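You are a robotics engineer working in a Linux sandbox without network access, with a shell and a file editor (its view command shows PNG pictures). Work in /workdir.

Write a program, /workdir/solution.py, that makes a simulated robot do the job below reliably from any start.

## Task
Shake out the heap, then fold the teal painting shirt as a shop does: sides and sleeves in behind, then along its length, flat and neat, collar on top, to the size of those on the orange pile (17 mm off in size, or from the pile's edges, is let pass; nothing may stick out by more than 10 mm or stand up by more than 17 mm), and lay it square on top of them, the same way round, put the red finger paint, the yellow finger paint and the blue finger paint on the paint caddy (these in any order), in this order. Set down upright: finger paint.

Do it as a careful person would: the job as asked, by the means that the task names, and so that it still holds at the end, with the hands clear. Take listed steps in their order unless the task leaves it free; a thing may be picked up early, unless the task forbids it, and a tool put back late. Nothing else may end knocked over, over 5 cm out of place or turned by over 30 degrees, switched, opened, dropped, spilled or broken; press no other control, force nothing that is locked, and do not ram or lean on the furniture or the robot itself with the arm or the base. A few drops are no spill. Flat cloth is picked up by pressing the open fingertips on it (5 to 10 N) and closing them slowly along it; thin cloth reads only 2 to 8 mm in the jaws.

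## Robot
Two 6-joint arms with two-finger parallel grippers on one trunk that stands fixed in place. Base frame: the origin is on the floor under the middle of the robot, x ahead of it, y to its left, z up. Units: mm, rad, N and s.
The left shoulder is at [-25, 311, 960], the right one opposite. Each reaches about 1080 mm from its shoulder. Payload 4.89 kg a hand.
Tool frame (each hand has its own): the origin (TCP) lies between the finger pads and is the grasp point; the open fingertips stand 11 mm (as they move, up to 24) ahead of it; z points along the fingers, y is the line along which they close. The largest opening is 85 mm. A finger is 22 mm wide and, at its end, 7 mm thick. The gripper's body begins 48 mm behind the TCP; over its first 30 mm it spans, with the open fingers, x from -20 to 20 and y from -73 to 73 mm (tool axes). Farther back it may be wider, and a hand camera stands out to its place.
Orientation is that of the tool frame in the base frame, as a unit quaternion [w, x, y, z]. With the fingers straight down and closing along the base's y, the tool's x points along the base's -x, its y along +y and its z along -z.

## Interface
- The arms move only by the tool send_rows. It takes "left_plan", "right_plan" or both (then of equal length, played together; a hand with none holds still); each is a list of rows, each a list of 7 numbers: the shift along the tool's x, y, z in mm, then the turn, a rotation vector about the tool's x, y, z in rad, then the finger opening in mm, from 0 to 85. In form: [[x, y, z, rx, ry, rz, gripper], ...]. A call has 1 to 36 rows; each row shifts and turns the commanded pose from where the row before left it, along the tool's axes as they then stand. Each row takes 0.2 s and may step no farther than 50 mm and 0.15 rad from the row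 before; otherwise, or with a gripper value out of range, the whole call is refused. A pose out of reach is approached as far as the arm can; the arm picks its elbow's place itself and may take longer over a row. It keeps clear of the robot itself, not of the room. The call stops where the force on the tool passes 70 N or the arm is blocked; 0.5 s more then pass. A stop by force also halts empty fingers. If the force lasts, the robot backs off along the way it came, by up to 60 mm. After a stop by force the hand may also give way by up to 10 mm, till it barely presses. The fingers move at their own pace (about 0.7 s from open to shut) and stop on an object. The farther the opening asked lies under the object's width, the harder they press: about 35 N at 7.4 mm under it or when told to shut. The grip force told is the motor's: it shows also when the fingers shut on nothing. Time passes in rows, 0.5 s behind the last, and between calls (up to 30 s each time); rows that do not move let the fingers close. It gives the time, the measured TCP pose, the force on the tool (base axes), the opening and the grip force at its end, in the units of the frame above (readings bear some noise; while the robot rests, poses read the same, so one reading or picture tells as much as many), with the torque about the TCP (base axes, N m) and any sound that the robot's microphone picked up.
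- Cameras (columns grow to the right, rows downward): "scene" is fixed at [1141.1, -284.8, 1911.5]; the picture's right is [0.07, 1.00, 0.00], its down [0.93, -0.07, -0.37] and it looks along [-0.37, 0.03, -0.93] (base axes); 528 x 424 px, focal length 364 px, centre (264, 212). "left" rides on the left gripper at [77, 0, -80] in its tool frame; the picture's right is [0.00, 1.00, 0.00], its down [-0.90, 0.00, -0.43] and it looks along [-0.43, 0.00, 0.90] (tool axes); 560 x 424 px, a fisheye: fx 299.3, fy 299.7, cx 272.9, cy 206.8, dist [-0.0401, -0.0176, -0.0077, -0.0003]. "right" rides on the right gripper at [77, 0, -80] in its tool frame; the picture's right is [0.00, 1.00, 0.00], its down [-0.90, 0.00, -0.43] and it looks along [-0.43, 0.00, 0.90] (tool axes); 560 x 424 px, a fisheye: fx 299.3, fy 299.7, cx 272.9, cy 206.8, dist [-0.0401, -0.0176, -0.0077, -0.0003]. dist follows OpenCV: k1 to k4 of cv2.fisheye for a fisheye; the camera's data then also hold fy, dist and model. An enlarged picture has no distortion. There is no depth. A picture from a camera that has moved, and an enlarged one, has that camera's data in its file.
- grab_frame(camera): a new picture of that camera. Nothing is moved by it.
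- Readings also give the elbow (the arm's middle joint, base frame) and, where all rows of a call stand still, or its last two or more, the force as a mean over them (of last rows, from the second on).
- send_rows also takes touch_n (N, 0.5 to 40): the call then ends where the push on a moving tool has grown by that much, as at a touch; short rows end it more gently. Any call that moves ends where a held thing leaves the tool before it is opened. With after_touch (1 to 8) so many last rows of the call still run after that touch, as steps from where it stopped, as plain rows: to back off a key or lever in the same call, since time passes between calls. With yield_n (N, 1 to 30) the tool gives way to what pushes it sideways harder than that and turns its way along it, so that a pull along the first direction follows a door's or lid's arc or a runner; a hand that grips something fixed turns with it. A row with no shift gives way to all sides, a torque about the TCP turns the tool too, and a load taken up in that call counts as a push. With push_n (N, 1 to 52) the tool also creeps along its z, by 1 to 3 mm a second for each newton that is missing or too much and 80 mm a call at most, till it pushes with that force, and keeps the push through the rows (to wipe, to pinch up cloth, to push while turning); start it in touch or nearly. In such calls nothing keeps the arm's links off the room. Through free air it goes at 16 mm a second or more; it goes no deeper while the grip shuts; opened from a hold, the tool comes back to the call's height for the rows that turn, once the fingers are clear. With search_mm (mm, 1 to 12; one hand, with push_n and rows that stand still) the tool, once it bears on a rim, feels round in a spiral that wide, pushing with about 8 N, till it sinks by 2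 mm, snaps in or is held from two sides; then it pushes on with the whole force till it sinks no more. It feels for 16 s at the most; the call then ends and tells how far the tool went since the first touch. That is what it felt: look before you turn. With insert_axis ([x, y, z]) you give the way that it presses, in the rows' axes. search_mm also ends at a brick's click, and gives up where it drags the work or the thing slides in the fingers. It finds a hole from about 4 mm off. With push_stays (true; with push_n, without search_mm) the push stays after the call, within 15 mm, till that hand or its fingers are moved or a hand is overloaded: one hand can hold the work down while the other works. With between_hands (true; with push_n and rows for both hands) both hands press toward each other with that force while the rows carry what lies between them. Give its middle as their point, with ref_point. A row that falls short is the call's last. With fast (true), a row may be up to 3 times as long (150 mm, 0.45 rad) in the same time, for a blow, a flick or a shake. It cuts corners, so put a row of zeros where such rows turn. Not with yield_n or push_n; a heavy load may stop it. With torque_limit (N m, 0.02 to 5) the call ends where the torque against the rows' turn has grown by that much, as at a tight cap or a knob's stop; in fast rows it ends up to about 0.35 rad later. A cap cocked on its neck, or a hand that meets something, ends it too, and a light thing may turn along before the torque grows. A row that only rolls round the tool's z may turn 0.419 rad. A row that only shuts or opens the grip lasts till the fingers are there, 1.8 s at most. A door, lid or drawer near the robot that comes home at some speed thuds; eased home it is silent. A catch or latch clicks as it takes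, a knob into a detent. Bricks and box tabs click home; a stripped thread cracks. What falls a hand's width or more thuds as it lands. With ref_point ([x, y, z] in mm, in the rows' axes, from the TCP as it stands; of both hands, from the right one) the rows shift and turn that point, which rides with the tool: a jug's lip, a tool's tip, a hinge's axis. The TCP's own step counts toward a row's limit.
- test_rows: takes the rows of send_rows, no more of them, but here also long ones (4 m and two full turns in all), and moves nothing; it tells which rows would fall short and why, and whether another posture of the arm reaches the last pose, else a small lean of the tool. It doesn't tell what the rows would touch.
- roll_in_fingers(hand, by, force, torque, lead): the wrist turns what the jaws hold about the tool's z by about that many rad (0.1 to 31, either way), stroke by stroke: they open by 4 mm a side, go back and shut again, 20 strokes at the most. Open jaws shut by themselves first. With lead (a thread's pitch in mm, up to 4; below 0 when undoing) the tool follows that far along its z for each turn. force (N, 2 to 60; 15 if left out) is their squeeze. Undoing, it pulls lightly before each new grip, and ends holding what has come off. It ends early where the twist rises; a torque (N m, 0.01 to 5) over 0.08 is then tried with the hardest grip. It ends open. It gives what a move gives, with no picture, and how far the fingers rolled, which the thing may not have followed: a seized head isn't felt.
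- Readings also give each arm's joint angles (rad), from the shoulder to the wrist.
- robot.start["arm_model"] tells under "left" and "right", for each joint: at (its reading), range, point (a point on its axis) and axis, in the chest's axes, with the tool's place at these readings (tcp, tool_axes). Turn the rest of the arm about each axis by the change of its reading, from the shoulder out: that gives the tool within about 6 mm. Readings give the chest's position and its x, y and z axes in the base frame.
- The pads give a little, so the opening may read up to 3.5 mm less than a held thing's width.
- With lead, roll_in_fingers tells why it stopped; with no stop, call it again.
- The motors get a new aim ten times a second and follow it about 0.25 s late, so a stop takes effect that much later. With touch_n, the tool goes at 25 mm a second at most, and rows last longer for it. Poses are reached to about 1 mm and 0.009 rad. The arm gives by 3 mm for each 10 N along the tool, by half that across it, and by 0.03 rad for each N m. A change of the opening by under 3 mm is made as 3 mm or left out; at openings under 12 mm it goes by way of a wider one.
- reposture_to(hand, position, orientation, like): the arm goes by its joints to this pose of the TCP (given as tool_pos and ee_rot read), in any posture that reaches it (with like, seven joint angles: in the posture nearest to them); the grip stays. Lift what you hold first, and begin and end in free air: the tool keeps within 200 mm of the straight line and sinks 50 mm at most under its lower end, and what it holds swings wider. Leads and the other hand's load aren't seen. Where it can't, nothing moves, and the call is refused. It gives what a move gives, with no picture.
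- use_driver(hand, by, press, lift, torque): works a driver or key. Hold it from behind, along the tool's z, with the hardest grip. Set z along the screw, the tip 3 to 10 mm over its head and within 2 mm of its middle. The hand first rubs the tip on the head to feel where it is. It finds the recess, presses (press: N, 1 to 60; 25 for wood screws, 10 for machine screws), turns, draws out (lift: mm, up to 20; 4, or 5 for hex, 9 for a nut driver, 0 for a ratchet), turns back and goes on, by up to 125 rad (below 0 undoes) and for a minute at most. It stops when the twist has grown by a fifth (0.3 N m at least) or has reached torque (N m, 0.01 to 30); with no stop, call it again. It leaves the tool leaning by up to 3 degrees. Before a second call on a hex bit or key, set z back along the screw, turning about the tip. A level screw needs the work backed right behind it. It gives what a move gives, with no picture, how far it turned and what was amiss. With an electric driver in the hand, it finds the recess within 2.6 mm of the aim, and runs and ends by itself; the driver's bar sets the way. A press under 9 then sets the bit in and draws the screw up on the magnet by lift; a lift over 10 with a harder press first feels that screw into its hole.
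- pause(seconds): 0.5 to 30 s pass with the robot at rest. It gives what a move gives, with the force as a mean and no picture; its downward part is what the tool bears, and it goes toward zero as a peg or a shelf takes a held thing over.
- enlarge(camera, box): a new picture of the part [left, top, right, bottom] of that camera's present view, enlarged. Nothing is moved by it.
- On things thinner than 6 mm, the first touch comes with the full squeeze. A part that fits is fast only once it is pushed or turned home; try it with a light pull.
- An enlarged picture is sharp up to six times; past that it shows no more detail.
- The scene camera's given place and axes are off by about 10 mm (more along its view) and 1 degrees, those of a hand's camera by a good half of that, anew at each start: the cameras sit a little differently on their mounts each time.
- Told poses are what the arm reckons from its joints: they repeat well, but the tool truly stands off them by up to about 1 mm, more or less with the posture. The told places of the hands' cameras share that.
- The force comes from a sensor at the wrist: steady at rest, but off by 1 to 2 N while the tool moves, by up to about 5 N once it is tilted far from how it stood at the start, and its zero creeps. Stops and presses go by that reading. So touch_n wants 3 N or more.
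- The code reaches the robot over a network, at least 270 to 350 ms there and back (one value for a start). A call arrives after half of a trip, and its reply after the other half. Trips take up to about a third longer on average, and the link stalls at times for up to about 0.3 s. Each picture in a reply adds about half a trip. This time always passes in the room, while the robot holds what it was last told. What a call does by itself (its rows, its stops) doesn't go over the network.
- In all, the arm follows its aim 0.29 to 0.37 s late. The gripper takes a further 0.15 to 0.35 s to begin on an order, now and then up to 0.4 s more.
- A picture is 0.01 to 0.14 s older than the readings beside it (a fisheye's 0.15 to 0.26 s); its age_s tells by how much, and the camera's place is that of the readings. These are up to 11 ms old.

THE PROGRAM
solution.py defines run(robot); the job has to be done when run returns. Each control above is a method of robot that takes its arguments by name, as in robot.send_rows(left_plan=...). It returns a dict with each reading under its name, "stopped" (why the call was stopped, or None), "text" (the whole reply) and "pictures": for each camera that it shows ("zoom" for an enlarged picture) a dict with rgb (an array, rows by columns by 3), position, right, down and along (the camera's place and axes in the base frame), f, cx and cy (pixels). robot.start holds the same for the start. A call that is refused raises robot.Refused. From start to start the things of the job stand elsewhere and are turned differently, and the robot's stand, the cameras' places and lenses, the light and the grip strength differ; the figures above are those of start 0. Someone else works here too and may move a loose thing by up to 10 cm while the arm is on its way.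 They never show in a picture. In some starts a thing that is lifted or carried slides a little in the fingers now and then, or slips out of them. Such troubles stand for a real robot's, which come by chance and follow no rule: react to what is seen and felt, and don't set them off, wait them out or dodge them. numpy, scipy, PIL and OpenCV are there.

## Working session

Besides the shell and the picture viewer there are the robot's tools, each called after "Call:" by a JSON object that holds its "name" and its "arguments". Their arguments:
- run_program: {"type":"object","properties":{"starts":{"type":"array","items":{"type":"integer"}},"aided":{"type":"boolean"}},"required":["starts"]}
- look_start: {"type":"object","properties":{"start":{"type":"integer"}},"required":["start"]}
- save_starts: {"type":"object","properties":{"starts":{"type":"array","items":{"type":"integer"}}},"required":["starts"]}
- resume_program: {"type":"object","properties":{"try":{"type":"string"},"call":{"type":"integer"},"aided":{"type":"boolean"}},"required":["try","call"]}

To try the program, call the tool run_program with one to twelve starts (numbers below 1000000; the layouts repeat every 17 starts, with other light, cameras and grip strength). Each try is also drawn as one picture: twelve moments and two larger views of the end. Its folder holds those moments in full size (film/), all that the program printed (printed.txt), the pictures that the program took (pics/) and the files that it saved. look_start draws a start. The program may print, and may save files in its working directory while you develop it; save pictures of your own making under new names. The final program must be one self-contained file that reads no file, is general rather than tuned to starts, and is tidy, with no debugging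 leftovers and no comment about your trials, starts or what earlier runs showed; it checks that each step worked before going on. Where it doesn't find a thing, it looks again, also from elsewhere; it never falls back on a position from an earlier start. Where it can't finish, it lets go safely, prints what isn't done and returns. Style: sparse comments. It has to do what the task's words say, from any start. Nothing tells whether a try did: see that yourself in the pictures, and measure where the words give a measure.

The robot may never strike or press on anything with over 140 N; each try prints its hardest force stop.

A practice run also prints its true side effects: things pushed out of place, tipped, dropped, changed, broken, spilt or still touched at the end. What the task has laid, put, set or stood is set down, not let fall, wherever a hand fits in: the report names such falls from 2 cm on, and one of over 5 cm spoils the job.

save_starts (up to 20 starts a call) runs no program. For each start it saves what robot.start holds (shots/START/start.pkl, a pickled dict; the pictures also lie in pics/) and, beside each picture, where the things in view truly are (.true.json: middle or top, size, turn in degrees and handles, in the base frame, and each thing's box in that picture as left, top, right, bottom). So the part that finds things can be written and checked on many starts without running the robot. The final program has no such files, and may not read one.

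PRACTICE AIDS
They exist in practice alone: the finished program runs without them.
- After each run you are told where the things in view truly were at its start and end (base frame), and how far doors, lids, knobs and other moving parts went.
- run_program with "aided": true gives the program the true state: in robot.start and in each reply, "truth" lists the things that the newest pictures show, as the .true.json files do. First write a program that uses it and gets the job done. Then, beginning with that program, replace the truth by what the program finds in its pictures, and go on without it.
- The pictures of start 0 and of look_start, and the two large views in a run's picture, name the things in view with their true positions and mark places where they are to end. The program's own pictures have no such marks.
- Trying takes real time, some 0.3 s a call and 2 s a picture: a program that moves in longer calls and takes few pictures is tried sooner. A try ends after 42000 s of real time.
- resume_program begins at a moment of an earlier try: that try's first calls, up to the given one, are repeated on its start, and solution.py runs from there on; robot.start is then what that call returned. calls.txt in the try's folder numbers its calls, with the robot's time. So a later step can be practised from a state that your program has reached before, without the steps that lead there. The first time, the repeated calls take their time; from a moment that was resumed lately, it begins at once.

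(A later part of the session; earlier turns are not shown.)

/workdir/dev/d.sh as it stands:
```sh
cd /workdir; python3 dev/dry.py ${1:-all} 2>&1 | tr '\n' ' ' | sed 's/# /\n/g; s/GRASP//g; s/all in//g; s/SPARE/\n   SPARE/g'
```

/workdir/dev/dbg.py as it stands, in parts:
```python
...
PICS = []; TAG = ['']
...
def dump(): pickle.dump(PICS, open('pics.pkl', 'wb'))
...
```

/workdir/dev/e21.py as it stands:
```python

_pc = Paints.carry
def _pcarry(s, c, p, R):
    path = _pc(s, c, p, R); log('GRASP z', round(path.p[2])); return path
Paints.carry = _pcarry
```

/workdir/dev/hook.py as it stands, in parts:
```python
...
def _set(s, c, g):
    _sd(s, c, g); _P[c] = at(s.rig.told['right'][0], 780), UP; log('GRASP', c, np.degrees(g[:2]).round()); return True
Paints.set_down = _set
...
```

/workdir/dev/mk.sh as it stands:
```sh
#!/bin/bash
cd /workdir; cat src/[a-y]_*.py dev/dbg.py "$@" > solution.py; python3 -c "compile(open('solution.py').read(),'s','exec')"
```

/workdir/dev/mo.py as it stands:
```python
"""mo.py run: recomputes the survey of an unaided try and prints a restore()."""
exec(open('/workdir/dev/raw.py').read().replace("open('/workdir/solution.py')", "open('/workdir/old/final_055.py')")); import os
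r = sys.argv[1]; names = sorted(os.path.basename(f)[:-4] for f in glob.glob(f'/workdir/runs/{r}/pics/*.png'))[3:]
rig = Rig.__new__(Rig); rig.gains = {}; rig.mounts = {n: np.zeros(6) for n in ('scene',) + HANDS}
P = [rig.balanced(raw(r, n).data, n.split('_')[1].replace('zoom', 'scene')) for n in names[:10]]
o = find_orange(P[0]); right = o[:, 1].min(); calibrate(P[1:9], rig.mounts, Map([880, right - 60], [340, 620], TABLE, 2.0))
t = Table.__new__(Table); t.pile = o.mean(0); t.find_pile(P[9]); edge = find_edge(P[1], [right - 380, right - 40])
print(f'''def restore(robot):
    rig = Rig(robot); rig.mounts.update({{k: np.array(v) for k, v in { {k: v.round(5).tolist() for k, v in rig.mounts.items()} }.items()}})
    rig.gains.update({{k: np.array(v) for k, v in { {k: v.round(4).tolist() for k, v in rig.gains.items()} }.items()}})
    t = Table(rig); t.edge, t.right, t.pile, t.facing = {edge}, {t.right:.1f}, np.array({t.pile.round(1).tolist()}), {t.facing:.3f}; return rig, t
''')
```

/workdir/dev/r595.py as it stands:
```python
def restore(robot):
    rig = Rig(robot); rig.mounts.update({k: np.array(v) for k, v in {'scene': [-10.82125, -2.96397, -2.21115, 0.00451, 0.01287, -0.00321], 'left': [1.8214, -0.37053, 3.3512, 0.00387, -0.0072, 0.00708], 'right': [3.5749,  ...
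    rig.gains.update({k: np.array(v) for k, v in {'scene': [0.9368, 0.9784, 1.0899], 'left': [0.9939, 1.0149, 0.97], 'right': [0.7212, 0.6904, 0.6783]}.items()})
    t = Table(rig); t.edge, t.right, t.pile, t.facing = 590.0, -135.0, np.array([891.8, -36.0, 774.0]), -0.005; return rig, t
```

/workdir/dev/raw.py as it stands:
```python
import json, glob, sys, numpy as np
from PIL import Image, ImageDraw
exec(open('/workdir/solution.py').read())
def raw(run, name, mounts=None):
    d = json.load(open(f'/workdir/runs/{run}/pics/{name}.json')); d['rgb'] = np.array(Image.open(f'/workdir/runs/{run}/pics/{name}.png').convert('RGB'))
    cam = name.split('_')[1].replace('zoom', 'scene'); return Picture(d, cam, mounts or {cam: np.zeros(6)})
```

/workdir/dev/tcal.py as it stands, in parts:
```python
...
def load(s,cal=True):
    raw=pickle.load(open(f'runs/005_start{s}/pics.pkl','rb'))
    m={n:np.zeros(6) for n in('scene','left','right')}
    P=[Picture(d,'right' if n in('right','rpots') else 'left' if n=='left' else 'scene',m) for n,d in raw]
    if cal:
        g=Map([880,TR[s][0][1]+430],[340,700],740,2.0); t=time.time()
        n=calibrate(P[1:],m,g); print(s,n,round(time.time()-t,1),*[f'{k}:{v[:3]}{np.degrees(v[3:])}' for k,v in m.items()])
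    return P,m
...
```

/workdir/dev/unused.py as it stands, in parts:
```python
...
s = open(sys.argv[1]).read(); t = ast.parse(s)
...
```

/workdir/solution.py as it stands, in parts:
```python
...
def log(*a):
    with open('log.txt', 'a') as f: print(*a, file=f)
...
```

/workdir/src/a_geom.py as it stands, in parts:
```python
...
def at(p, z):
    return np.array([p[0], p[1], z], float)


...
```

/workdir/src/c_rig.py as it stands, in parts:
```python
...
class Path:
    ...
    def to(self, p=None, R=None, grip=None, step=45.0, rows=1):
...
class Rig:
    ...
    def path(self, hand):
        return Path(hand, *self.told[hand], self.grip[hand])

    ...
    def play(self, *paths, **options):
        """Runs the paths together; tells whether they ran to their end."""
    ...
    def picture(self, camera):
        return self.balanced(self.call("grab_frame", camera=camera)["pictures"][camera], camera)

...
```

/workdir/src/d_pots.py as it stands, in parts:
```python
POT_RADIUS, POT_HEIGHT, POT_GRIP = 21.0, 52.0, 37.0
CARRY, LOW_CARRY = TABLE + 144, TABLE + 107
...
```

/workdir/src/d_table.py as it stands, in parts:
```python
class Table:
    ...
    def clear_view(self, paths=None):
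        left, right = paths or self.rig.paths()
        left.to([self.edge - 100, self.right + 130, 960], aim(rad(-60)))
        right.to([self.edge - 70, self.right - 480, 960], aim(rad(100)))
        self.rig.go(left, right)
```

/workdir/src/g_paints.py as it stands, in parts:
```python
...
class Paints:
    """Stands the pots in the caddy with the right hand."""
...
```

```bash
cd /workdir && cat > dev/e22.py <<'E'

_lift = Paints.lift; _once = [0]
def _l(s, *a):
    ok = _lift(s, *a)
    if not _once[0]:
        _once[0] = 1; F = s.rig.robot; s.rig.reading.update(right_opening=35.3, right_grip_force=0.2); send = F.send_rows
        def late(**k):
            if not any(np.abs(np.array(v)[:, :6]).max() > 0.01 for n, v in k.items() if n.endswith('_plan')): return send(**k)
            F.send_rows = send; log('GRASP late stop'); return dict(F.st, stopped='stopped in row 1 (right hand): the held thing left the tool')
        F.send_rows = late
    return ok
Paints.lift = _l
E
dev/mk.sh dev/e15.py dev/e16.py dev/e20.py dev/e21.py dev/e22.py; sed -i 's/^    _sd(s, c, g); _P\[c\]/    if not _sd(s, c, g): return False\n    _P[c]/' dev/hook.py; bash dev/d.sh 0,5 | sed 's/tilts.*pitch [0-9.]*//' | cut -c1-220; echo
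bash dev/final.sh && rm -rf old/src_064 && cp -r src old/src_064 && cp solution.py old/final_064.py; sed -n '/def lift/,$p' src/g_paints.py
```

```text
0 t 269     late stop  z 847  z 847  yellow [ 30. 180.]  z 847  z 847  red [ 20. 180.]  z 847  z 847  blue [20.  0.] 
5 t 293     late stop  z 884  z 884  blue [30.  0.]  z 847  z 847  yellow [ 30. 180.]  z 847  z 847  red [40.  0.] 

uncalled run
139 1545
5bd8ed535d5d49850dc4b583ab273546  solution.py
    def lift(self, p, R, opening, width=2 * POT_RADIUS):
        """Comes down on a pot, grips it and rises; tells whether the fingers closed on it."""
        rig = self.rig
        rig.go(rig.path("right").to(at(p, CARRY), R, opening).to(p + 45 * UP))
        if rig.play(rig.path("right").to(p, step=15), touch_n=8):
            rig.play(rig.path("right").to(grip=POT_GRIP))
        gripped = self.holding() and abs(rig.opening("right") - width) < 5
        if not gripped:
            rig.play(rig.path("right").to(grip=opening))
        rig.play(rig.path("right").to(at(rig.told["right"][0], LOW_CARRY if gripped else CARRY), step=25))
        return gripped

    def lower(self, colour, p, R):
        rig = self.rig
        if rig.play(self.carry(colour, p, R)):
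            rig.play(rig.path("right").to(p - 8 * UP, step=10), touch_n=4)

    def leave(self, width=2 * POT_RADIUS):
        rig = self.rig
        rig.play(rig.path("right").to(grip=width + 10))
        rig.play(rig.path("right").to(at(rig.told["right"][0], CARRY), step=18))

    def turn_round(self, colour):
        if self.pots[colour][1][2] < 0.7 and (plan := self.turning_plan(colour)):
            width, p, R, q, S = plan
            if self.lift(p, R, width + 11, width) and self.holding():
                self.lower(colour, q, S)
            self.leave(width)

    def pick(self, colour):
        """Looks again from over the pot, grips its lid and lifts it; gives the grasp, or None where that failed."""
        rig = self.rig
        for _ in range(3):
            if not (plan := self.plan(colour)):
                return self.turn_round(colour)
            grasp, p, R = plan
            if self.over(p) and rig.told["right"][1][:, 1] @ R[:, 1] > 0.9:
                break
            rig.go(rig.path("right").to(at(p, CARRY), R, 66).wait(2))
            centre, axis = self.pots[colour]
            pot = find_pot(rig.picture("right"), colour, Map(centre, 130, centre[2] + 20, 3.0), self.caddy, 0.6 * axis[2])
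            if pot is None:
                return None
            if axis[2] > 0.7 < pot[1][2] and np.linalg.norm(pot[0] - centre) < 15:
                pot = pot[0] + POT_HEIGHT / 2 * (pot[1] - axis), axis
            self.pots[colour] = pot
        return grasp if self.lift(p, R, 66) else None

    def holding(self):
        return self.rig.opening("right") > POT_GRIP and self.rig.reading["right_grip_force"] > 5

    def stands(self, colour, place):
        """A touch well above the place is the caddy's rim, unless the pot has slid down in the fingers."""
        p = self.rig.told["right"][0]
        return p[2] < place[2] + 15 or lid_height(self.rig.picture("right"), colour, p) < CADDY_FLOOR + POT_HEIGHT + 9

    def best_place(self, colour, grasp, avoid):
        """The pose to set the pot down with; a free way and the place that the hand is already over are favoured."""
        here = self.rig.told["right"]
        places = self.places(colour, grasp, avoid) or self.places(colour, grasp)
        if not places:
            raise Trouble(f"there is no place for the {colour} paint")
        costs = [cost + 3 * abs(self.wrist(p, R) - self.wrist(*here)) - 6 * self.over(p) - 15 * self.way_free(colour, p)
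                 for cost, p, R in places]
        return places[np.argmin(costs)][1:]

    def set_down(self, colour, grasp):
        """Looks again from over the caddy and lowers the pot until it stands; tells whether it was held till then."""
        rig, avoid = self.rig, []
        for _ in range(3):
            for looks in range(3):
                if not self.holding():
                    return False
                p, R = self.best_place(colour, grasp, avoid)
                if self.over(p) or looks == 2:
                    break
                rig.play(self.carry(colour, p, R).wait(2))
                self.follow_caddy()
            for inward in (0.0, 0.3):
                spot = p + inward * at(self.caddy[0] - p, 0)
                self.lower(colour, spot, R)
                if not self.holding() or self.stands(colour, p):
                    return self.holding()
                rig.play(rig.path("right").to(at(spot, CARRY)))
            avoid.append(p)
        raise Trouble(f"the {colour} paint could not be set down")

    def follow_caddy(self):
        """Where the caddy has not been moved, the survey's view of it is the better one: no arm hides it there."""
        (old, az), near = self.caddy, self.rig.picture("right")
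        view = self.table.look(old, 200, CADDY_RIM)[0]
        found = find_caddy([view, near], old, 115)
        if not found or np.linalg.norm(found[0] - old) < 22:
            self.caddy = find_caddy([self.view, near], old, 25) or self.caddy
            return
        spin = rz(wrap(4 * (found[1] - az)) / 4)
        for colour, (centre, axis) in self.pots.items():
            if inside(self.caddy, centre):
                self.pots[colour] = found[0] + spin @ (centre - old), axis
        self.caddy, self.view = found, view

    def rank(self, centre, axis):
        """Lying pots need the most room, so they come first; then those that stand in the others' way to the caddy."""
        return axis[2] > 0.7, np.linalg.norm(centre - self.caddy[0])

    def put_away(self):
        """A pot that slips from the fingers is taken up and set down again, wherever it has landed."""
        tries, slipped = dict.fromkeys(PAINT_HUES, 0), dict.fromkeys(PAINT_HUES, False)
        self.survey()
        while waiting := [colour for colour in self.pots if (colour in self.missing() or slipped[colour]) and tries[colour] < 6]:
            colour = min(waiting, key=lambda name: (tries[name] // 3, *self.rank(*self.pots[name])))
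            tries[colour] += 1
            if grasp := self.pick(colour):
                slipped[colour] = not self.set_down(colour, grasp)
                self.leave()
            self.survey()
        if self.missing():
            raise Trouble("not on the caddy: " + ", ".join(self.missing()))
```

Call:
{"name": "run_program", "arguments": {"starts": [602,603,604,605,606,607,608,609,610,611,612,613]}}

```text
start 602: the program ran to its end; ended at 302 s after 115 calls; force stops 0; side effects: none; picture: runs/064_start602/film.png
truly, at the start (base frame, mm): teal painting shirt middle [791.0, 491.0, 772.0], its own corners (two of the hem, then the upper outer ends) [[707.0, 469.0, 742.0], [783.0, 494.0, 741.0], [847.0, 396.0, 741.0], [728.0, 560.0, 741.0]], the middle of its top edge [883.0, 470.0, 742.0], 20% lying open; finger paint middle [820.0, -420.0, 772.0], turned 118.0 degrees; paint caddy middle [992.0, -460.0, 761.0], turned -66.0 degrees; finger paint middle [828.0, -525.0, 772.0], turned 102.0 degrees; finger paint middle [718.0, -490.0, 772.0], turned 100.0 degrees; paint board middle [861.0, -464.0, 743.0], turned -75.0 degrees
truly, at the end (base frame, mm): teal painting shirt middle [894.0, 209.0, 798.0], its own corners (two of the hem, then the upper outer ends) [[951.0, 260.0, 807.0], [984.0, 167.0, 800.0], [953.0, 261.0, 809.0], [953.0, 177.0, 811.0]], the middle of its top edge [985.0, 257.0, 783.0], 27% lying open; finger paint middle [1007.0, -423.0, 777.0], turned 124.0 degrees; paint caddy middle [992.0, -459.0, 761.0], turned -66.0 degrees; finger paint middle [1029.0, -474.0, 777.0], turned 100.0 degrees; finger paint middle [975.0, -496.0, 777.0], turned 100.0 degrees; paint board middle [861.0, -464.0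, 743.0], turned -75.0 degrees; folded painting shirt middle [901.0, 204.0, 771.0], turned -76.0 degrees; folded painting shirt middle [915.0, 205.0, 750.0], turned -79.0 degrees
The folded shirt measures 226 x 190 mm and lies within 12 mm of the pile's edges.
All steps are done.

start 603: the program ran to its end; ended at 350 s after 142 calls; force stops 0; side effects: paint tub blue tipped; paint tub blue on the floor; paint tub blue was dropped, not set down; finger paint was let fall 74 cm into its place; picture: runs/064_start603/film.png
truly, at the start (base frame, mm): teal painting shirt middle [802.0, 238.0, 772.0], its own corners (two of the hem, then the upper outer ends) [[716.0, 232.0, 742.0], [794.0, 243.0, 741.0], [839.0, 135.0, 741.0], [753.0, 318.0, 741.0]], the middle of its top edge [888.0, 201.0, 742.0], 21% lying open; finger paint middle [736.0, -733.0, 772.0], turned -7.0 degrees; paint caddy middle [873.0, -754.0, 761.0], turned -126.0 degrees; finger paint middle [725.0, -792.0, 772.0], turned -92.0 degrees; finger paint middle [649.0, -728.0, 772.0], turned 156.0 degrees; paint board middle [771.0, -752.0, 743.0], turned -92.0 degrees
truly, at the end (base frame, mm): teal painting shirt middle [869.0, -10.0, 797.0], its own corners (two of the hem, then the upper outer ends) [[949.0, 14.0, 802.0], [949.0, -62.0, 786.0], [929.0, 16.0, 803.0], [911.0, -63.0, 796.0]], the middle of its top edge [980.0, -25.0, 799.0], 26% lying open; finger paint middle [879.0, -795.0, 777.0], turned -17.0 degrees; paint caddy middle [873.0, -754.0, 761.0], turned -126.0 degrees; finger paint middle [911.0, -746.0, 777.0], turned -124.0 degrees; paint board middle [771.0, -752.0, 743.0], turned -92.0 degrees; folded painting shirt middle [872.0, -14.0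, 771.0], turned -101.0 degrees; folded painting shirt middle [880.0, -28.0, 750.0], turned -104.0 degrees
The folded shirt measures 232 x 182 mm and lies within 9 mm of the pile's edges.
Stopped: not on the caddy: blue. Not done: put the paints on the caddy.

start 604: the program ran to its end; ended at 321 s after 129 calls; force stops 0; side effects: none; picture: runs/064_start604/film.png
truly, at the start (base frame, mm): teal painting shirt middle [815.0, 247.0, 772.0], its own corners (two of the hem, then the upper outer ends) [[731.0, 228.0, 742.0], [807.0, 250.0, 741.0], [868.0, 149.0, 741.0], [755.0, 318.0, 741.0]], the middle of its top edge [906.0, 222.0, 742.0], 20% lying open; finger paint middle [768.0, -658.0, 772.0], turned -9.0 degrees; paint caddy middle [871.0, -707.0, 761.0], turned -87.0 degrees; finger paint middle [748.0, -755.0, 772.0], turned -87.0 degrees; finger paint middle [679.0, -714.0, 772.0], turned -87.0 degrees
truly, at the end (base frame, mm): teal painting shirt middle [911.0, -19.0, 796.0], its own corners (two of the hem, then the upper outer ends) [[1001.0, -14.0, 799.0], [985.0, -72.0, 787.0], [978.0, -6.0, 791.0], [944.0, -77.0, 800.0]], the middle of its top edge [1016.0, -51.0, 783.0], 27% lying open; finger paint middle [899.0, -676.0, 777.0], turned -3.0 degrees; paint caddy middle [871.0, -707.0, 761.0], turned -87.0 degrees; finger paint middle [900.0, -735.0, 777.0], turned -68.0 degrees; finger paint middle [846.0, -738.0, 777.0], turned -149.0 degrees; paint board middle [791.0, -711.0, 743.0], turned -87.0 degrees
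The folded shirt measures 237 x 196 mm and lies within 7 mm of the pile's edges.
All steps are done.

start 605: the program ran to its end; ended at 306 s after 115 calls; force stops 0; side effects: none; picture: runs/064_start605/film.png
truly, at the start (base frame, mm): teal painting shirt middle [850.0, 389.0, 772.0], its own corners (two of the hem, then the upper outer ends) [[765.0, 371.0, 742.0], [841.0, 392.0, 741.0], [901.0, 291.0, 741.0], [790.0, 461.0, 741.0]], the middle of its top edge [940.0, 363.0, 742.0], 21% lying open; finger paint middle [819.0, -537.0, 772.0], turned -110.0 degrees; paint caddy middle [911.0, -600.0, 761.0], turned -121.0 degrees; finger paint middle [786.0, -614.0, 772.0], turned -110.0 degrees; finger paint middle [699.0, -552.0, 772.0], turned 154.0 degrees; folded painting shirt middle [899.0, 123.0, 771.0], turned -99.0 degrees; folded painting shirt middle [907.0, 108.0, 750.0], turned -102.0 degrees
truly, at the end (base frame, mm): teal painting shirt middle [894.0, 124.0, 797.0], its own corners (two of the hem, then the upper outer ends) [[980.0, 155.0, 802.0], [972.0, 91.0, 796.0], [964.0, 160.0, 800.0], [945.0, 81.0, 804.0]], the middle of its top edge [999.0, 111.0, 783.0], 27% lying open; finger paint middle [948.0, -589.0, 777.0], turned -127.0 degrees; paint caddy middle [911.0, -600.0, 761.0], turned -121.0 degrees; finger paint middle [919.0, -640.0, 777.0], turned -143.0 degrees; finger paint middle [901.0, -560.0, 777.0], turned 163.0 degrees; paint board middle [843.0, -590.0, 743.0], turned -110.0 degrees; folded painting shirt middle [899.0, 122.0, 771.0], turned -99.0 degrees; folded painting shirt middle [908.0, 108.0, 750.0], turned -102.0 degrees
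The folded shirt measures 233 x 197 mm and lies within 5 mm of the pile's edges.
All steps are done.

start 606: the program ran to its end; ended at 320 s after 121 calls; force stops 0; side effects: none; picture: runs/064_start606/film.png
truly, at the start (base frame, mm): teal painting shirt middle [817.0, 239.0, 772.0], its own corners (two of the hem, then the upper outer ends) [[734.0, 215.0, 742.0], [808.0, 242.0, 741.0], [875.0, 145.0, 741.0], [752.0, 306.0, 741.0]], the middle of its top edge [909.0, 220.0, 742.0], 20% lying open; finger paint middle [752.0, -688.0, 772.0], turned -82.0 degrees; paint caddy middle [954.0, -719.0, 761.0], turned -12.0 degrees; finger paint middle [780.0, -766.0, 772.0], turned 47.0 degrees; finger paint middle [606.0, -757.0, 760.0], turned -91.0 degrees; folded painting shirt middle [837.0, -50.0, 771.0], turned -105.0 degrees; folded painting shirt middle [844.0, -62.0, 750.0], turned -107.0 degrees
truly, at the end (base frame, mm): teal painting shirt middle [833.0, -50.0, 796.0], its own corners (two of the hem, then the upper outer ends) [[893.0, -47.0, 799.0], [892.0, -99.0, 795.0], [907.0, -44.0, 790.0], [891.0, -93.0, 803.0]], the middle of its top edge [943.0, -60.0, 783.0], 29% lying open; finger paint middle [931.0, -688.0, 778.0], turned -69.0 degrees; paint caddy middle [954.0, -719.0, 761.0], turned -12.0 degrees; finger paint middle [989.0, -700.0, 774.0], turned 41.0 degrees; finger paint middle [973.0, -758.0, 776.0], turned -18.0 degrees; paint board middle [798.0, -724.0, 743.0], turned -82.0 degrees; folded painting shirt middle [836.0, -51.0, 771.0], turned -105.0 degrees; folded painting shirt middle [843.0, -62.0, 750.0], turned -107.0 degrees
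The folded shirt measures 227 x 207 mm and lies within 13 mm of the pile's edges.
That is not as neat as was asked.
All steps are done.

start 607: the program ran to its end; ended at 293 s after 115 calls; force stops 0; side effects: none; picture: runs/064_start607/film.png
truly, at the start (base frame, mm): teal painting shirt middle [799.0, 245.0, 772.0], its own corners (two of the hem, then the upper outer ends) [[714.0, 229.0, 742.0], [791.0, 249.0, 741.0], [847.0, 146.0, 741.0], [742.0, 318.0, 741.0]], the middle of its top edge [889.0, 217.0, 742.0], 21% lying open; finger paint middle [727.0, -703.0, 772.0], turned -71.0 degrees; paint caddy middle [907.0, -658.0, 761.0], turned -124.0 degrees; finger paint middle [742.0, -774.0, 772.0], turned 54.0 degrees; finger paint middle [672.0, -764.0, 772.0], turned -71.0 degrees; folded painting shirt middle [866.0, -46.0, 771.0], turned -85.0 degrees; folded painting shirt middle [880.0, -50.0, 750.0], turned -88.0 degrees
truly, at the end (base frame, mm): teal painting shirt middle [860.0, -49.0, 799.0], its own corners (two of the hem, then the upper outer ends) [[906.0, -9.0, 808.0], [930.0, -77.0, 792.0], [915.0, -1.0, 808.0], [907.0, -103.0, 817.0]], the middle of its top edge [968.0, -47.0, 783.0], 25% lying open; finger paint middle [951.0, -652.0, 774.0], turned -87.0 degrees; paint caddy middle [908.0, -658.0, 761.0], turned -124.0 degrees; finger paint middle [920.0, -698.0, 778.0], turned 38.0 degrees; finger paint middle [907.0, -621.0, 777.0], turned -52.0 degrees; paint board middle [778.0, -729.0, 743.0], turned -71.0 degrees; folded painting shirt middle [866.0, -46.0, 771.0], turned -85.0 degrees; folded painting shirt middle [880.0, -50.0, 750.0], turned -88.0 degrees
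The folded shirt measures 226 x 186 mm and lies within 8 mm of the pile's edges.
All steps are done.

start 608: the program ran to its end; ended at 302 s after 115 calls; force stops 0; side effects: none; picture: runs/064_start608/film.png
truly, at the start (base frame, mm): teal painting shirt middle [854.0, 490.0, 772.0], its own corners (two of the hem, then the upper outer ends) [[768.0, 479.0, 742.0], [846.0, 494.0, 741.0], [897.0, 388.0, 741.0], [801.0, 566.0, 741.0]], the middle of its top edge [942.0, 457.0, 742.0], 20% lying open; finger paint middle [808.0, -417.0, 772.0], turned -67.0 degrees; paint caddy middle [1007.0, -501.0, 759.0], turned 119.0 degrees; finger paint middle [836.0, -497.0, 772.0], turned -67.0 degrees; finger paint middle [758.0, -482.0, 772.0], turned -67.0 degrees; folded painting shirt middle [883.0, 233.0, 771.0], turned -85.0 degrees; folded painting shirt middle [897.0, 229.0, 750.0], turned -87.0 degrees
truly, at the end (base frame, mm): teal painting shirt middle [878.0, 235.0, 797.0], its own corners (two of the hem, then the upper outer ends) [[951.0, 294.0, 808.0], [952.0, 179.0, 803.0], [936.0, 268.0, 803.0], [946.0, 212.0, 807.0]], the middle of its top edge [979.0, 237.0, 784.0], 27% lying open; finger paint middle [1015.0, -453.0, 778.0], turned -130.0 degrees; paint caddy middle [1007.0, -501.0, 759.0], turned 119.0 degrees; finger paint middle [1048.0, -514.0, 773.0], turned -68.0 degrees; finger paint middle [990.0, -545.0, 773.0], turned -107.0 degrees; paint board middle [861.0, -440.0, 743.0], turned -67.0 degrees; folded painting shirt middle [883.0, 233.0, 771.0], turned -85.0 degrees; folded painting shirt middle [897.0, 229.0, 750.0], turned -87.0 degrees
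The folded shirt measures 224 x 201 mm and lies within 7 mm of the pile's edges.
All steps are done.

start 609: the program ran to its end; ended at 310 s after 116 calls; force stops 0; side effects: none; picture: runs/064_start609/film.png
truly, at the start (base frame, mm): teal painting shirt middle [787.0, 341.0, 772.0], its own corners (two of the hem, then the upper outer ends) [[703.0, 322.0, 742.0], [779.0, 344.0, 741.0], [839.0, 243.0, 741.0], [728.0, 412.0, 741.0]], the middle of its top edge [878.0, 316.0, 742.0], 21% lying open; finger paint middle [757.0, -604.0, 772.0], turned 29.0 degrees; paint caddy middle [925.0, -622.0, 761.0], turned -106.0 degrees; finger paint middle [756.0, -699.0, 772.0], turned -81.0 degrees; finger paint middle [683.0, -666.0, 772.0], turned -81.0 degrees; folded painting shirt middle [886.0, 71.0, 771.0], turned -104.0 degrees
truly, at the end (base frame, mm): teal painting shirt middle [880.0, 73.0, 798.0], its own corners (two of the hem, then the upper outer ends) [[946.0, 98.0, 795.0], [949.0, 29.0, 789.0], [931.0, 91.0, 798.0], [914.0, 34.0, 796.0]], the middle of its top edge [986.0, 42.0, 783.0], 26% lying open; finger paint middle [942.0, -659.0, 777.0], turned 27.0 degrees; paint caddy middle [925.0, -622.0, 761.0], turned -106.0 degrees; finger paint middle [959.0, -602.0, 777.0], turned -72.0 degrees; finger paint middle [890.0, -642.0, 777.0], turned -74.0 degrees; paint board middle [794.0, -650.0, 743.0], turned -81.0 degrees; folded painting shirt middle [886.0, 71.0, 771.0], turned -104.0 degrees
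The folded shirt measures 231 x 174 mm and lies within 8 mm of the pile's edges.
All steps are done.

start 610: the program ran to its end; ended at 309 s after 114 calls; force stops 0; side effects: none; picture: runs/064_start610/film.png
truly, at the start (base frame, mm): teal painting shirt middle [824.0, 398.0, 772.0], its own corners (two of the hem, then the upper outer ends) [[738.0, 386.0, 742.0], [816.0, 403.0, 741.0], [869.0, 298.0, 741.0], [769.0, 474.0, 741.0]], the middle of its top edge [913.0, 368.0, 742.0], 21% lying open; finger paint middle [788.0, -582.0, 772.0], turned -61.0 degrees; paint caddy middle [913.0, -561.0, 761.0], turned -61.0 degrees; finger paint middle [819.0, -640.0, 772.0], turned -115.0 degrees; finger paint middle [744.0, -651.0, 772.0], turned -61.0 degrees
truly, at the end (base frame, mm): teal painting shirt middle [916.0, 112.0, 797.0], its own corners (two of the hem, then the upper outer ends) [[996.0, 138.0, 797.0], [1005.0, 64.0, 796.0], [956.0, 147.0, 796.0], [959.0, 55.0, 800.0]], the middle of its top edge [1022.0, 104.0, 784.0], 26% lying open; finger paint middle [922.0, -522.0, 777.0], turned -47.0 degrees; paint caddy middle [913.0, -561.0, 761.0], turned -61.0 degrees; finger paint middle [952.0, -576.0, 777.0], turned -109.0 degrees; finger paint middle [904.0, -598.0, 777.0], turned -53.0 degrees; paint board middle [843.0, -599.0, 743.0], turned -61.0 degrees; folded painting shirt middle [924.0, 114.0, 771.0], turned -93.0 degrees; folded painting shirt middle [935.0, 103.0, 750.0], turned -95.0 degrees
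The folded shirt measures 227 x 185 mm and lies within 8 mm of the pile's edges.
All steps are done.

start 611: the program ran to its end; ended at 298 s after 115 calls; force stops 0; side effects: none; picture: runs/064_start611/film.png
truly, at the start (base frame, mm): teal painting shirt middle [788.0, 496.0, 772.0], its own corners (two of the hem, then the upper outer ends) [[703.0, 483.0, 742.0], [780.0, 500.0, 741.0], [833.0, 395.0, 741.0], [733.0, 571.0, 741.0]], the middle of its top edge [877.0, 465.0, 742.0], 20% lying open; finger paint middle [869.0, -434.0, 772.0], turned -81.0 degrees; paint caddy middle [958.0, -512.0, 761.0], turned -107.0 degrees; finger paint middle [826.0, -516.0, 772.0], turned -107.0 degrees; finger paint middle [751.0, -435.0, 772.0], turned -127.0 degrees
truly, at the end (base frame, mm): teal painting shirt middle [937.0, 217.0, 797.0], its own corners (two of the hem, then the upper outer ends) [[1024.0, 236.0, 801.0], [1006.0, 158.0, 791.0], [999.0, 248.0, 802.0], [983.0, 164.0, 805.0]], the middle of its top edge [1030.0, 188.0, 783.0], 25% lying open; finger paint middle [975.0, -551.0, 777.0], turned -93.0 degrees; paint caddy middle [958.0, -512.0, 761.0], turned -107.0 degrees; finger paint middle [994.0, -494.0, 777.0], turned -160.0 degrees; finger paint middle [923.0, -533.0, 777.0], turned -128.0 degrees; paint board middle [881.0, -489.0, 743.0], turned -107.0 degrees; folded painting shirt middle [945.0, 218.0, 771.0], turned -106.0 degrees
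The folded shirt measures 225 x 191 mm and lies within 6 mm of the pile's edges.
All steps are done.

start 612: the program ran to its end; ended at 292 s after 114 calls; force stops 0; side effects: none; picture: runs/064_start612/film.png
truly, at the start (base frame, mm): teal painting shirt middle [737.0, 237.0, 772.0], its own corners (two of the hem, then the upper outer ends) [[652.0, 223.0, 742.0], [729.0, 241.0, 741.0], [783.0, 137.0, 741.0], [681.0, 311.0, 741.0]], the middle of its top edge [826.0, 207.0, 742.0], 21% lying open; finger paint middle [767.0, -667.0, 772.0], turned -73.0 degrees; paint caddy middle [957.0, -681.0, 761.0], turned 20.0 degrees; finger paint middle [787.0, -749.0, 772.0], turned -73.0 degrees; finger paint middle [666.0, -760.0, 769.0], turned -111.0 degrees; paint board middle [817.0, -695.0, 743.0], turned -73.0 degrees; folded painting shirt middle [891.0, -37.0, 771.0], turned -90.0 degrees
truly, at the end (base frame, mm): teal painting shirt middle [888.0, -39.0, 798.0], its own corners (two of the hem, then the upper outer ends) [[941.0, -17.0, 804.0], [953.0, -51.0, 787.0], [947.0, 5.0, 794.0], [946.0, -88.0, 808.0]], the middle of its top edge [1007.0, -42.0, 791.0], 27% lying open; finger paint middle [976.0, -649.0, 777.0], turned -62.0 degrees; paint caddy middle [957.0, -681.0, 761.0], turned 20.0 degrees; finger paint middle [995.0, -700.0, 777.0], turned -62.0 degrees; finger paint middle [947.0, -718.0, 777.0], turned -96.0 degrees; paint board middle [817.0, -695.0, 743.0], turned -73.0 degrees; folded painting shirt middle [892.0, -37.0, 771.0], turned -90.0 degrees
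The folded shirt measures 233 x 187 mm and lies within 6 mm of the pile's edges.
All steps are done.

start 613: the program ran to its end; ended at 282 s after 114 calls; force stops 0; side effects: none; picture: runs/064_start613/film.png
truly, at the start (base frame, mm): teal painting shirt middle [866.0, 495.0, 772.0], its own corners (two of the hem, then the upper outer ends) [[781.0, 479.0, 742.0], [858.0, 499.0, 741.0], [914.0, 396.0, 741.0], [809.0, 568.0, 741.0]], the middle of its top edge [956.0, 467.0, 742.0], 20% lying open; finger paint middle [833.0, -443.0, 772.0], turned -97.0 degrees; paint caddy middle [1002.0, -512.0, 761.0], turned -17.0 degrees; finger paint middle [825.0, -535.0, 772.0], turned -80.0 degrees; finger paint middle [757.0, -474.0, 772.0], turned -97.0 degrees
truly, at the end (base frame, mm): teal painting shirt middle [922.0, 204.0, 797.0], its own corners (two of the hem, then the upper outer ends) [[1002.0, 246.0, 800.0], [996.0, 197.0, 791.0], [985.0, 246.0, 799.0], [978.0, 161.0, 803.0]], the middle of its top edge [1027.0, 211.0, 783.0], 27% lying open; finger paint middle [982.0, -479.0, 777.0], turned -91.0 degrees; paint caddy middle [1002.0, -512.0, 761.0], turned -17.0 degrees; finger paint middle [1036.0, -495.0, 777.0], turned -74.0 degrees; finger paint middle [1020.0, -547.0, 777.0], turned -98.0 degrees; paint board middle [868.0, -489.0, 743.0], turned -97.0 degrees; folded painting shirt middle [926.0, 199.0, 771.0], turned -89.0 degrees; folded painting shirt middle [937.0, 191.0, 750.0], turned -92.0 degrees
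The folded shirt measures 232 x 192 mm and lies within 7 mm of the pile's edges.
All steps are done.
```

```bash
cd /workdir; tail -72 runs/064_start603/calls.txt | sed 's/ s / /; s/send_rows/s/; s/grab_frame/G/; s/enlarge/E/' | tr '\n' ';'; echo; python3 - <<'E'
from PIL import Image, ImageDraw
import glob,os,json
F=sorted(glob.glob('runs/064_start603/pics/*.png'))[-20:]
W=Image.new('RGB',(5*400,4*303))
for i,f in enumerate(F):
    m=Image.open(f).convert('RGB'); m.thumbnail((400,303)); d=json.load(open(f[:-3]+'json'))
    ImageDraw.Draw(m).text((3,3),os.path.basename(f)+' '+str([round(v) for v in d['position']]),fill='lime'); W.paste(m,((i%5)*400,(i//5)*303))
W.save('pics/d603.png')
E
```

```text
71 182.4 s;72 186.2 s;73 188.1 s;74 195.1 s;75 199.8 s;76 200.2 E;77 208.7 s;78 209.0 E;79 210.4 s;80 210.7 E;81 216.5 s;82 216.8 G;83 219.8 s;84 222.3 s;85 223.5 s;86 225.0 s;87 227.2 s;88 227.5 E;89 233.7 s;90 234.1 G;91 237.4 s;92 240.1 s;93 242.5 s;94 243.8 s;95 246.2 s;96 246.5 G;97 247.0 E;98 249.6 s;99 252.7 s;100 254.2 s;101 256.1 s;102 259.1 s;103 259.4 E;104 265.8 s;105 266.1 G;106 269.0 s;107 271.8 s;108 273.9 s;109 275.3 s;110 278.8 s;111 279.1 G;112 279.6 E;113 282.1 s;114 286.6 s;115 288.1 s;116 290.1 s;117 293.6 s;118 293.9 E;119 299.5 s;120 299.8 G;121 302.8 s;122 305.5 s;123 307.9 s;124 309.4 s;125 311.0 s;126 312.5 s;127 314.5 s;128 314.8 E;129 320.4 s;130 320.7 G;131 323.6 s;132 326.4 s;133 328.8 s;134 330.6 s;135 332.1 s;136 333.5 s;137 335.4 s;138 335.7 E;139 345.6 s;140 345.9 G;141 349.1 s;142 349.4 G;
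```

View /workdir/pics/d603.png

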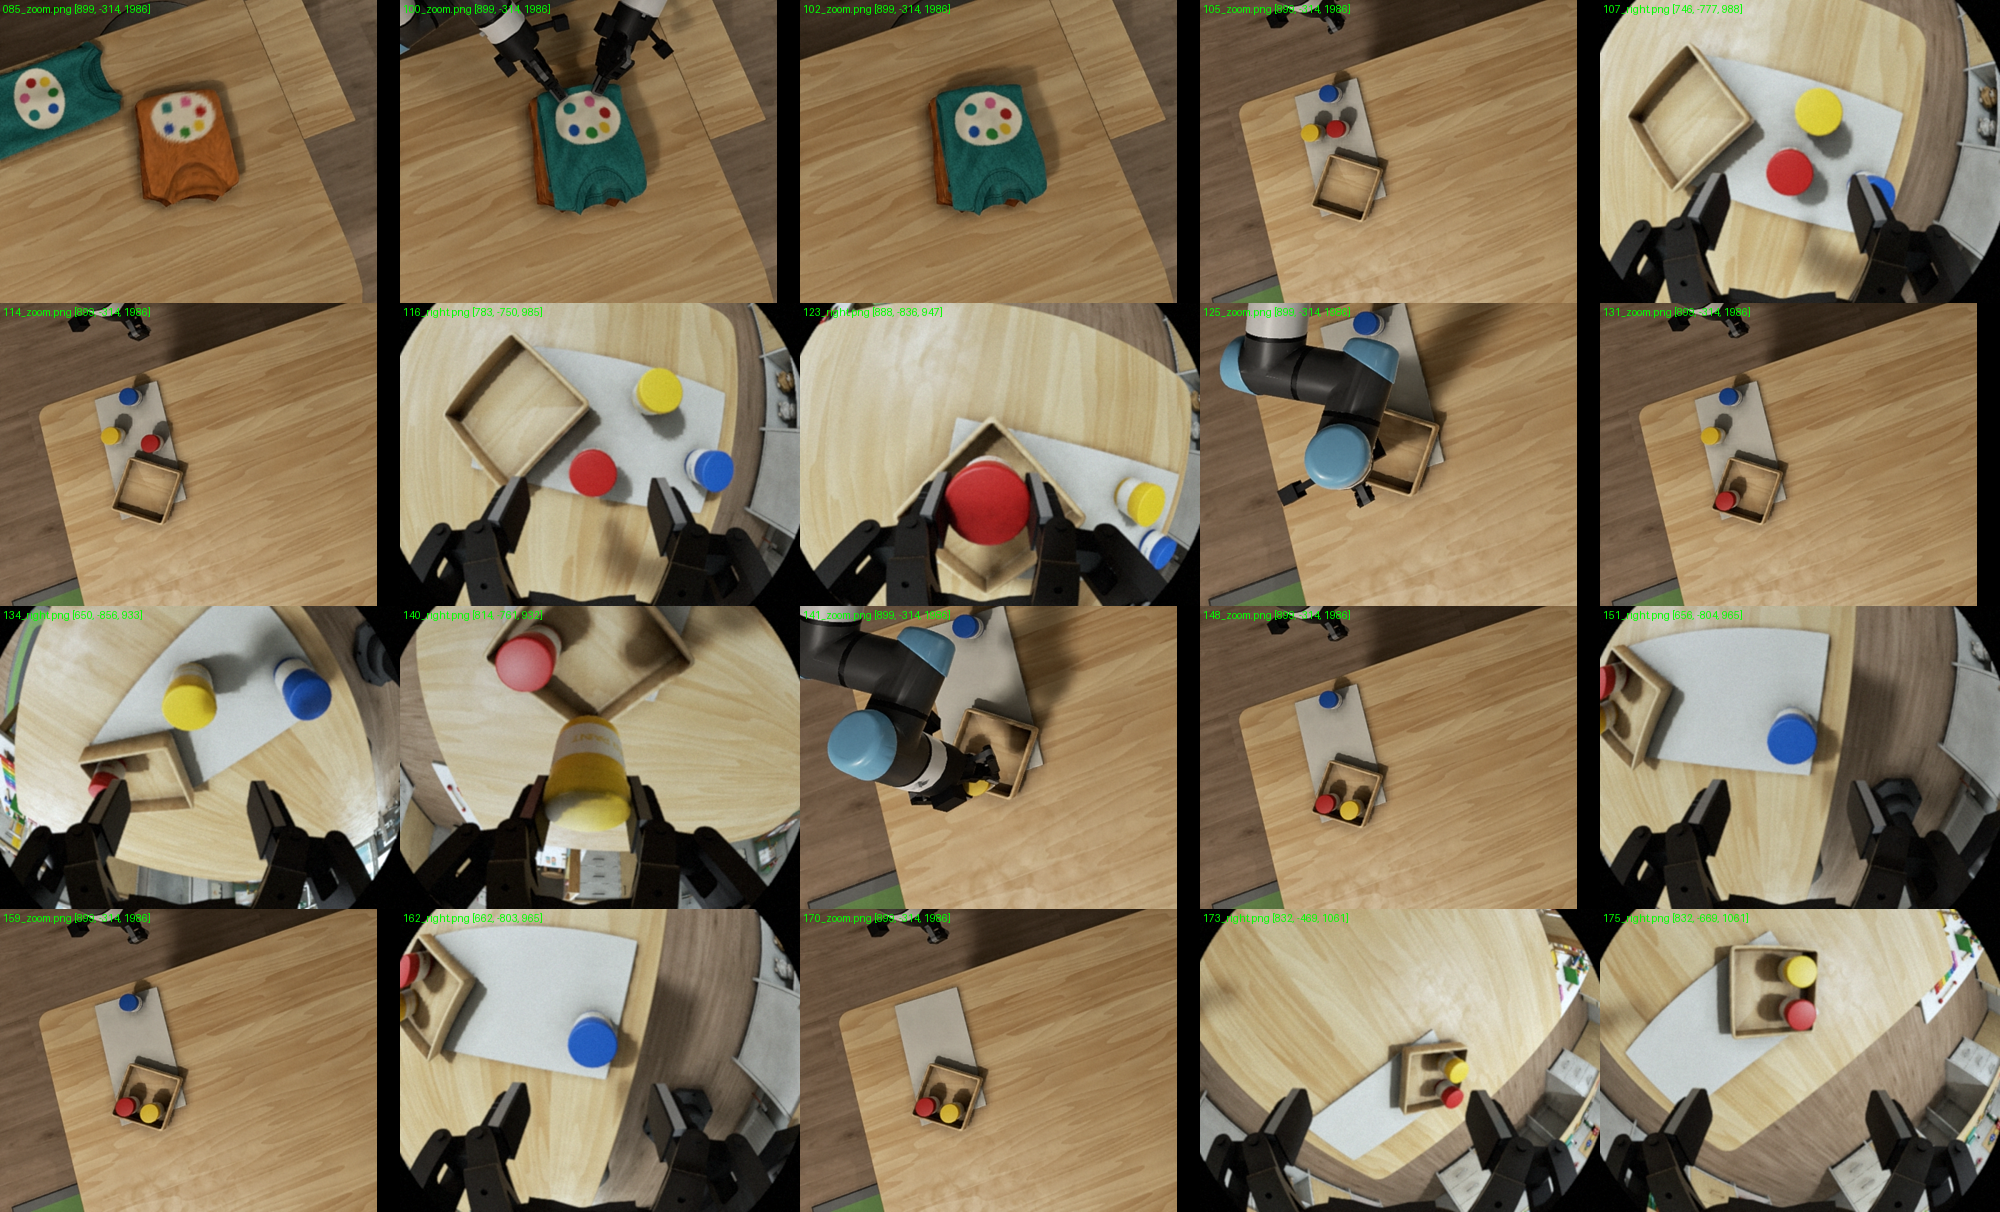

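```bash
cd /workdir && python3 dev/mo.py 064_start603 > dev/r603.py; tail -2 dev/r603.py; cat > dev/x11.py <<'E'

def run(robot):
    rig, t = restore(robot); rig.grip['right'] = POT_GRIP; TAG[0] = 'start'
    def state(tag):
        r = rig.reading; rig.picture('right')
        print(tag, r['time'], [(q['centre'], q.get('tilt')) for q in PICS[-1]['truth'] if 'finger' in q['name']], 'tcp', r['right_tool_pos'], rig.told['right'][1][:, 1:].T.round(2).tolist(), r['right_force'], r['right_opening'], r['right_grip_force'], (r.get('stopped') or '')[:80])
    try:
        state('gripped')
        rig.play(rig.path('right').to(at(rig.told['right'][0], LOW_CARRY), step=25))
        for _ in range(4): state('lifted')
    finally: dump()
E
dev/mk.sh dev/r603.py dev/x11.py
```

```text
    t = Table(rig); t.edge, t.right, t.pile, t.facing = 591.0, -130.5, np.array([873.6, -10.6, 774.0]), -0.203; return rig, t
```

Call:
{"name": "resume_program", "arguments": {"try": "064_start603", "call": 133, "aided": true}}

```text
start 603: the program ran to its end; ended at 334 s after 7 calls; force stops 0; side effects: finger paint was let fall 5 cm into its place; picture: runs/065_start603/film.png
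truly, at the start (base frame, mm): teal painting shirt middle [802.0, 238.0, 772.0], its own corners (two of the hem, then the upper outer ends) [[716.0, 232.0, 742.0], [794.0, 243.0, 741.0], [839.0, 135.0, 741.0], [753.0, 318.0, 741.0]], the middle of its top edge [888.0, 201.0, 742.0], 21% lying open; finger paint middle [736.0, -733.0, 772.0], turned -7.0 degrees; paint caddy middle [873.0, -754.0, 761.0], turned -126.0 degrees; finger paint middle [725.0, -792.0, 772.0], turned -92.0 degrees; finger paint middle [649.0, -728.0, 772.0], turned 156.0 degrees; paint board middle [771.0, -752.0, 743.0], turned -92.0 degrees
truly, at the end (base frame, mm): teal painting shirt middle [869.0, -10.0, 797.0], its own corners (two of the hem, then the upper outer ends) [[949.0, 14.0, 802.0], [949.0, -62.0, 786.0], [929.0, 16.0, 803.0], [911.0, -63.0, 796.0]], the middle of its top edge [980.0, -25.0, 799.0], 26% lying open; finger paint middle [879.0, -795.0, 777.0], turned -17.0 degrees; paint caddy middle [873.0, -754.0, 761.0], turned -126.0 degrees; finger paint middle [911.0, -746.0, 777.0], turned -124.0 degrees; finger paint middle [649.0, -728.0, 772.0], turned 163.0 degrees; paint board middle [771.0, -752.0, 743.0], turned -92.0 degrees; folded painting shirt middle [872.0, -14.0, 771.0], turned -101.0 degrees; folded painting shirt middle [880.0, -28.0, 750.0], turned -104.0 degrees
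gripped 328.8 [([879.0, -795.0, 777.0], 0), ([911.0, -746.0, 777.0], 0), ([650.0, -728.0, 772.0], 0)] tcp [648.8, -727.3, 795.8] [[-0.99, -0.15, 0.0], [-0.0, -0.0, -1.0]] [-0.1, -0.3, 0.9] 41.6 20.7 
lifted 331.6 [([879.0, -795.0, 777.0], 0), ([911.0, -746.0, 777.0], 0), ([649.0, -728.0, 772.0], 0)] tcp [648.9, -727.3, 847.8] [[-0.99, -0.15, 0.01], [-0.01, 0.0, -1.0]] [-0.4, -0.1, -0.3] 36.4 0.0 stopped in row 3 (right hand): the held thing left the tool; the commanded pose 
lifted 331.6 [([879.0, -795.0, 777.0], 0), ([911.0, -746.0, 777.0], 0), ([649.0, -728.0, 772.0], 0)] tcp [648.9, -727.3, 847.8] [[-0.99, -0.15, 0.01], [-0.01, 0.0, -1.0]] [-0.4, -0.1, -0.3] 36.4 0.0 stopped in row 3 (right hand): the held thing left the tool; the commanded pose 
lifted 331.6 [([879.0, -795.0, 777.0], 0), ([911.0, -746.0, 777.0], 0), ([649.0, -728.0, 772.0], 0)] tcp [648.9, -727.3, 847.8] [[-0.99, -0.15, 0.01], [-0.01, 0.0, -1.0]] [-0.4, -0.1, -0.3] 36.4 0.0 stopped in row 3 (right hand): the held thing left the tool; the commanded pose 
lifted 331.6 [([879.0, -795.0, 777.0], 0), ([911.0, -746.0, 777.0], 0), ([649.0, -728.0, 772.0], 0)] tcp [648.9, -727.3, 847.8] [[-0.99, -0.15, 0.01], [-0.01, 0.0, -1.0]] [-0.4, -0.1, -0.3] 36.4 0.0 stopped in row 3 (right hand): the held thing left the tool; the commanded pose
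```

```bash
cd /workdir && python3 - <<'E'
# sequences of calls in the paints part of unaided tries: s=send, G=grab, E=enlarge
import glob,re,collections
for r in ('038','043','053','055','057','060','064'):
    C=collections.Counter(); odd=[]
    for f in sorted(glob.glob(f'runs/{r}_*/calls.txt')):
        q=''.join({'send_rows':'s','grab_frame':'G','enlarge':'E'}.get(l.split()[-1],'?') for l in open(f) if l.strip())
        i=q.rfind('EsEsG'); parts=re.split(r'(?<=sE)',q[i+3:])
        for p in parts:
            if p: C[p]+=1
    print(r,dict(C))
E
```

```text
038 {'sGsssssGEsssssE': 31, 'sGsGsGsssssGEsssssE': 1, 'sGsGsssssGEsGEsssssE': 1, 'sGsG': 1, 'sGsssssE': 3, 'sGsE': 2, 'sGssssssE': 1, 'EsGGsGGsGGsE': 1, 'GEsGssssssGsGsGsGssssssE': 1, 'E': 1}
043 {'sGsssssGEsssssE': 30, 'sGssssssE': 3, 'sGsssssGEsssssssGEsssssssGEsssssssss': 1, 'sGsssssE': 1, 'sGsGsssssGEsssssE': 3, 'sGsssssGEsGEsGEsGEsssssE': 1}
053 {'sGsssssGEsssssE': 36, 'sGssssssE': 3, 'sGsssssE': 1}
055 {'sGsssssGEsssssE': 33, 'sGsssssE': 1, 'sGsssssGEsGEsGEsGEsGEsGEsss': 1, 'sGsGsssssGEsssssE': 1}
057 {'sGsssssGEsssssE': 34, 'sGsGsssssGEsssssE': 1, 'sGssssssE': 1, 'sG': 1}
060 {'sGsssssGEsssssE': 31, 'sGsssssE': 1, 'sGssssssE': 2, 'sGssssssss': 1, 'sGsssssGEsGEsssssE': 2}
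064 {'sGsssssGEsssssE': 35, 'sGsssssE': 1, 'sGsssssssE': 2, 'sGsG': 1, 'sGssssssE': 1}
```

```bash
cd /workdir && cat > dev/x11.py <<'E'

def run(robot):
    rig, t = restore(robot); rig.grip['right'] = POT_GRIP; TAG[0] = 'start'
    def state(tag):
        r = rig.reading; rig.picture('scene'); T = PICS[-1]['truth']; rig.picture('right')
        print(tag, r['time'], [(q['centre'], q.get('tilt')) for q in T + PICS[-1]['truth'] if 'finger' in q['name'] and q['centre'][0] < 800], 'tcp', r['right_tool_pos'], r['right_force'], r['right_opening'], r['right_grip_force'], (r.get('stopped') or '')[:60])
    try:
        state('lifted')
        rig.play(rig.path('right').to(grip=52)); state('open')
        rig.play(rig.path('right').to(at(rig.told['right'][0], CARRY), step=18)); state('risen')
        t.clear_view(); state('clear')
    finally: dump()
E
dev/mk.sh dev/r603.py dev/x11.py
```

```text
(no output)
```

Call:
{"name": "resume_program", "arguments": {"try": "064_start603", "call": 134, "aided": true}}

```text
start 603: the program ran to its end; ended at 340 s after 12 calls; force stops 0; side effects: paint tub blue was dropped, not set down; finger paint was let fall 5 cm into its place; picture: runs/066_start603/film.png
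truly, at the start (base frame, mm): teal painting shirt middle [802.0, 238.0, 772.0], its own corners (two of the hem, then the upper outer ends) [[716.0, 232.0, 742.0], [794.0, 243.0, 741.0], [839.0, 135.0, 741.0], [753.0, 318.0, 741.0]], the middle of its top edge [888.0, 201.0, 742.0], 21% lying open; finger paint middle [736.0, -733.0, 772.0], turned -7.0 degrees; paint caddy middle [873.0, -754.0, 761.0], turned -126.0 degrees; finger paint middle [725.0, -792.0, 772.0], turned -92.0 degrees; finger paint middle [649.0, -728.0, 772.0], turned 156.0 degrees; paint board middle [771.0, -752.0, 743.0], turned -92.0 degrees
truly, at the end (base frame, mm): teal painting shirt middle [869.0, -10.0, 797.0], its own corners (two of the hem, then the upper outer ends) [[949.0, 14.0, 802.0], [949.0, -62.0, 786.0], [929.0, 16.0, 803.0], [911.0, -63.0, 796.0]], the middle of its top edge [980.0, -25.0, 799.0], 26% lying open; finger paint middle [879.0, -795.0, 777.0], turned -17.0 degrees; paint caddy middle [873.0, -754.0, 761.0], turned -126.0 degrees; finger paint middle [911.0, -746.0, 777.0], turned -124.0 degrees; finger paint middle [651.0, -732.0, 772.0], turned 160.0 degrees; paint board middle [771.0, -752.0, 743.0], turned -92.0 degrees; folded painting shirt middle [872.0, -14.0, 771.0], turned -101.0 degrees; folded painting shirt middle [880.0, -28.0, 750.0], turned -104.0 degrees
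lifted 330.3 [([649.0, -728.0, 824.0], 0), ([649.0, -728.0, 824.0], 0)] tcp [649.1, -727.2, 848.3] [0.0, 0.4, -0.5] 41.6 20.2 
open 333.3 [([651.0, -732.0, 772.0], 0), ([651.0, -732.0, 772.0], 0)] tcp [649.0, -727.1, 848.2] [0.1, 0.2, 0.2] 52.0 0.2 
risen 335.6 [([651.0, -732.0, 772.0], 0), ([651.0, -732.0, 772.0], 0)] tcp [648.7, -726.9, 883.8] [0.4, 0.1, 0.5] 52.0 0.1 
clear 338.6 [([651.0, -732.0, 772.0], 0), ([651.0, -732.0, 772.0], 0)] tcp [521.9, -610.1, 959.4] [0.3, -0.1, 0.8] 52.0 0.0
```

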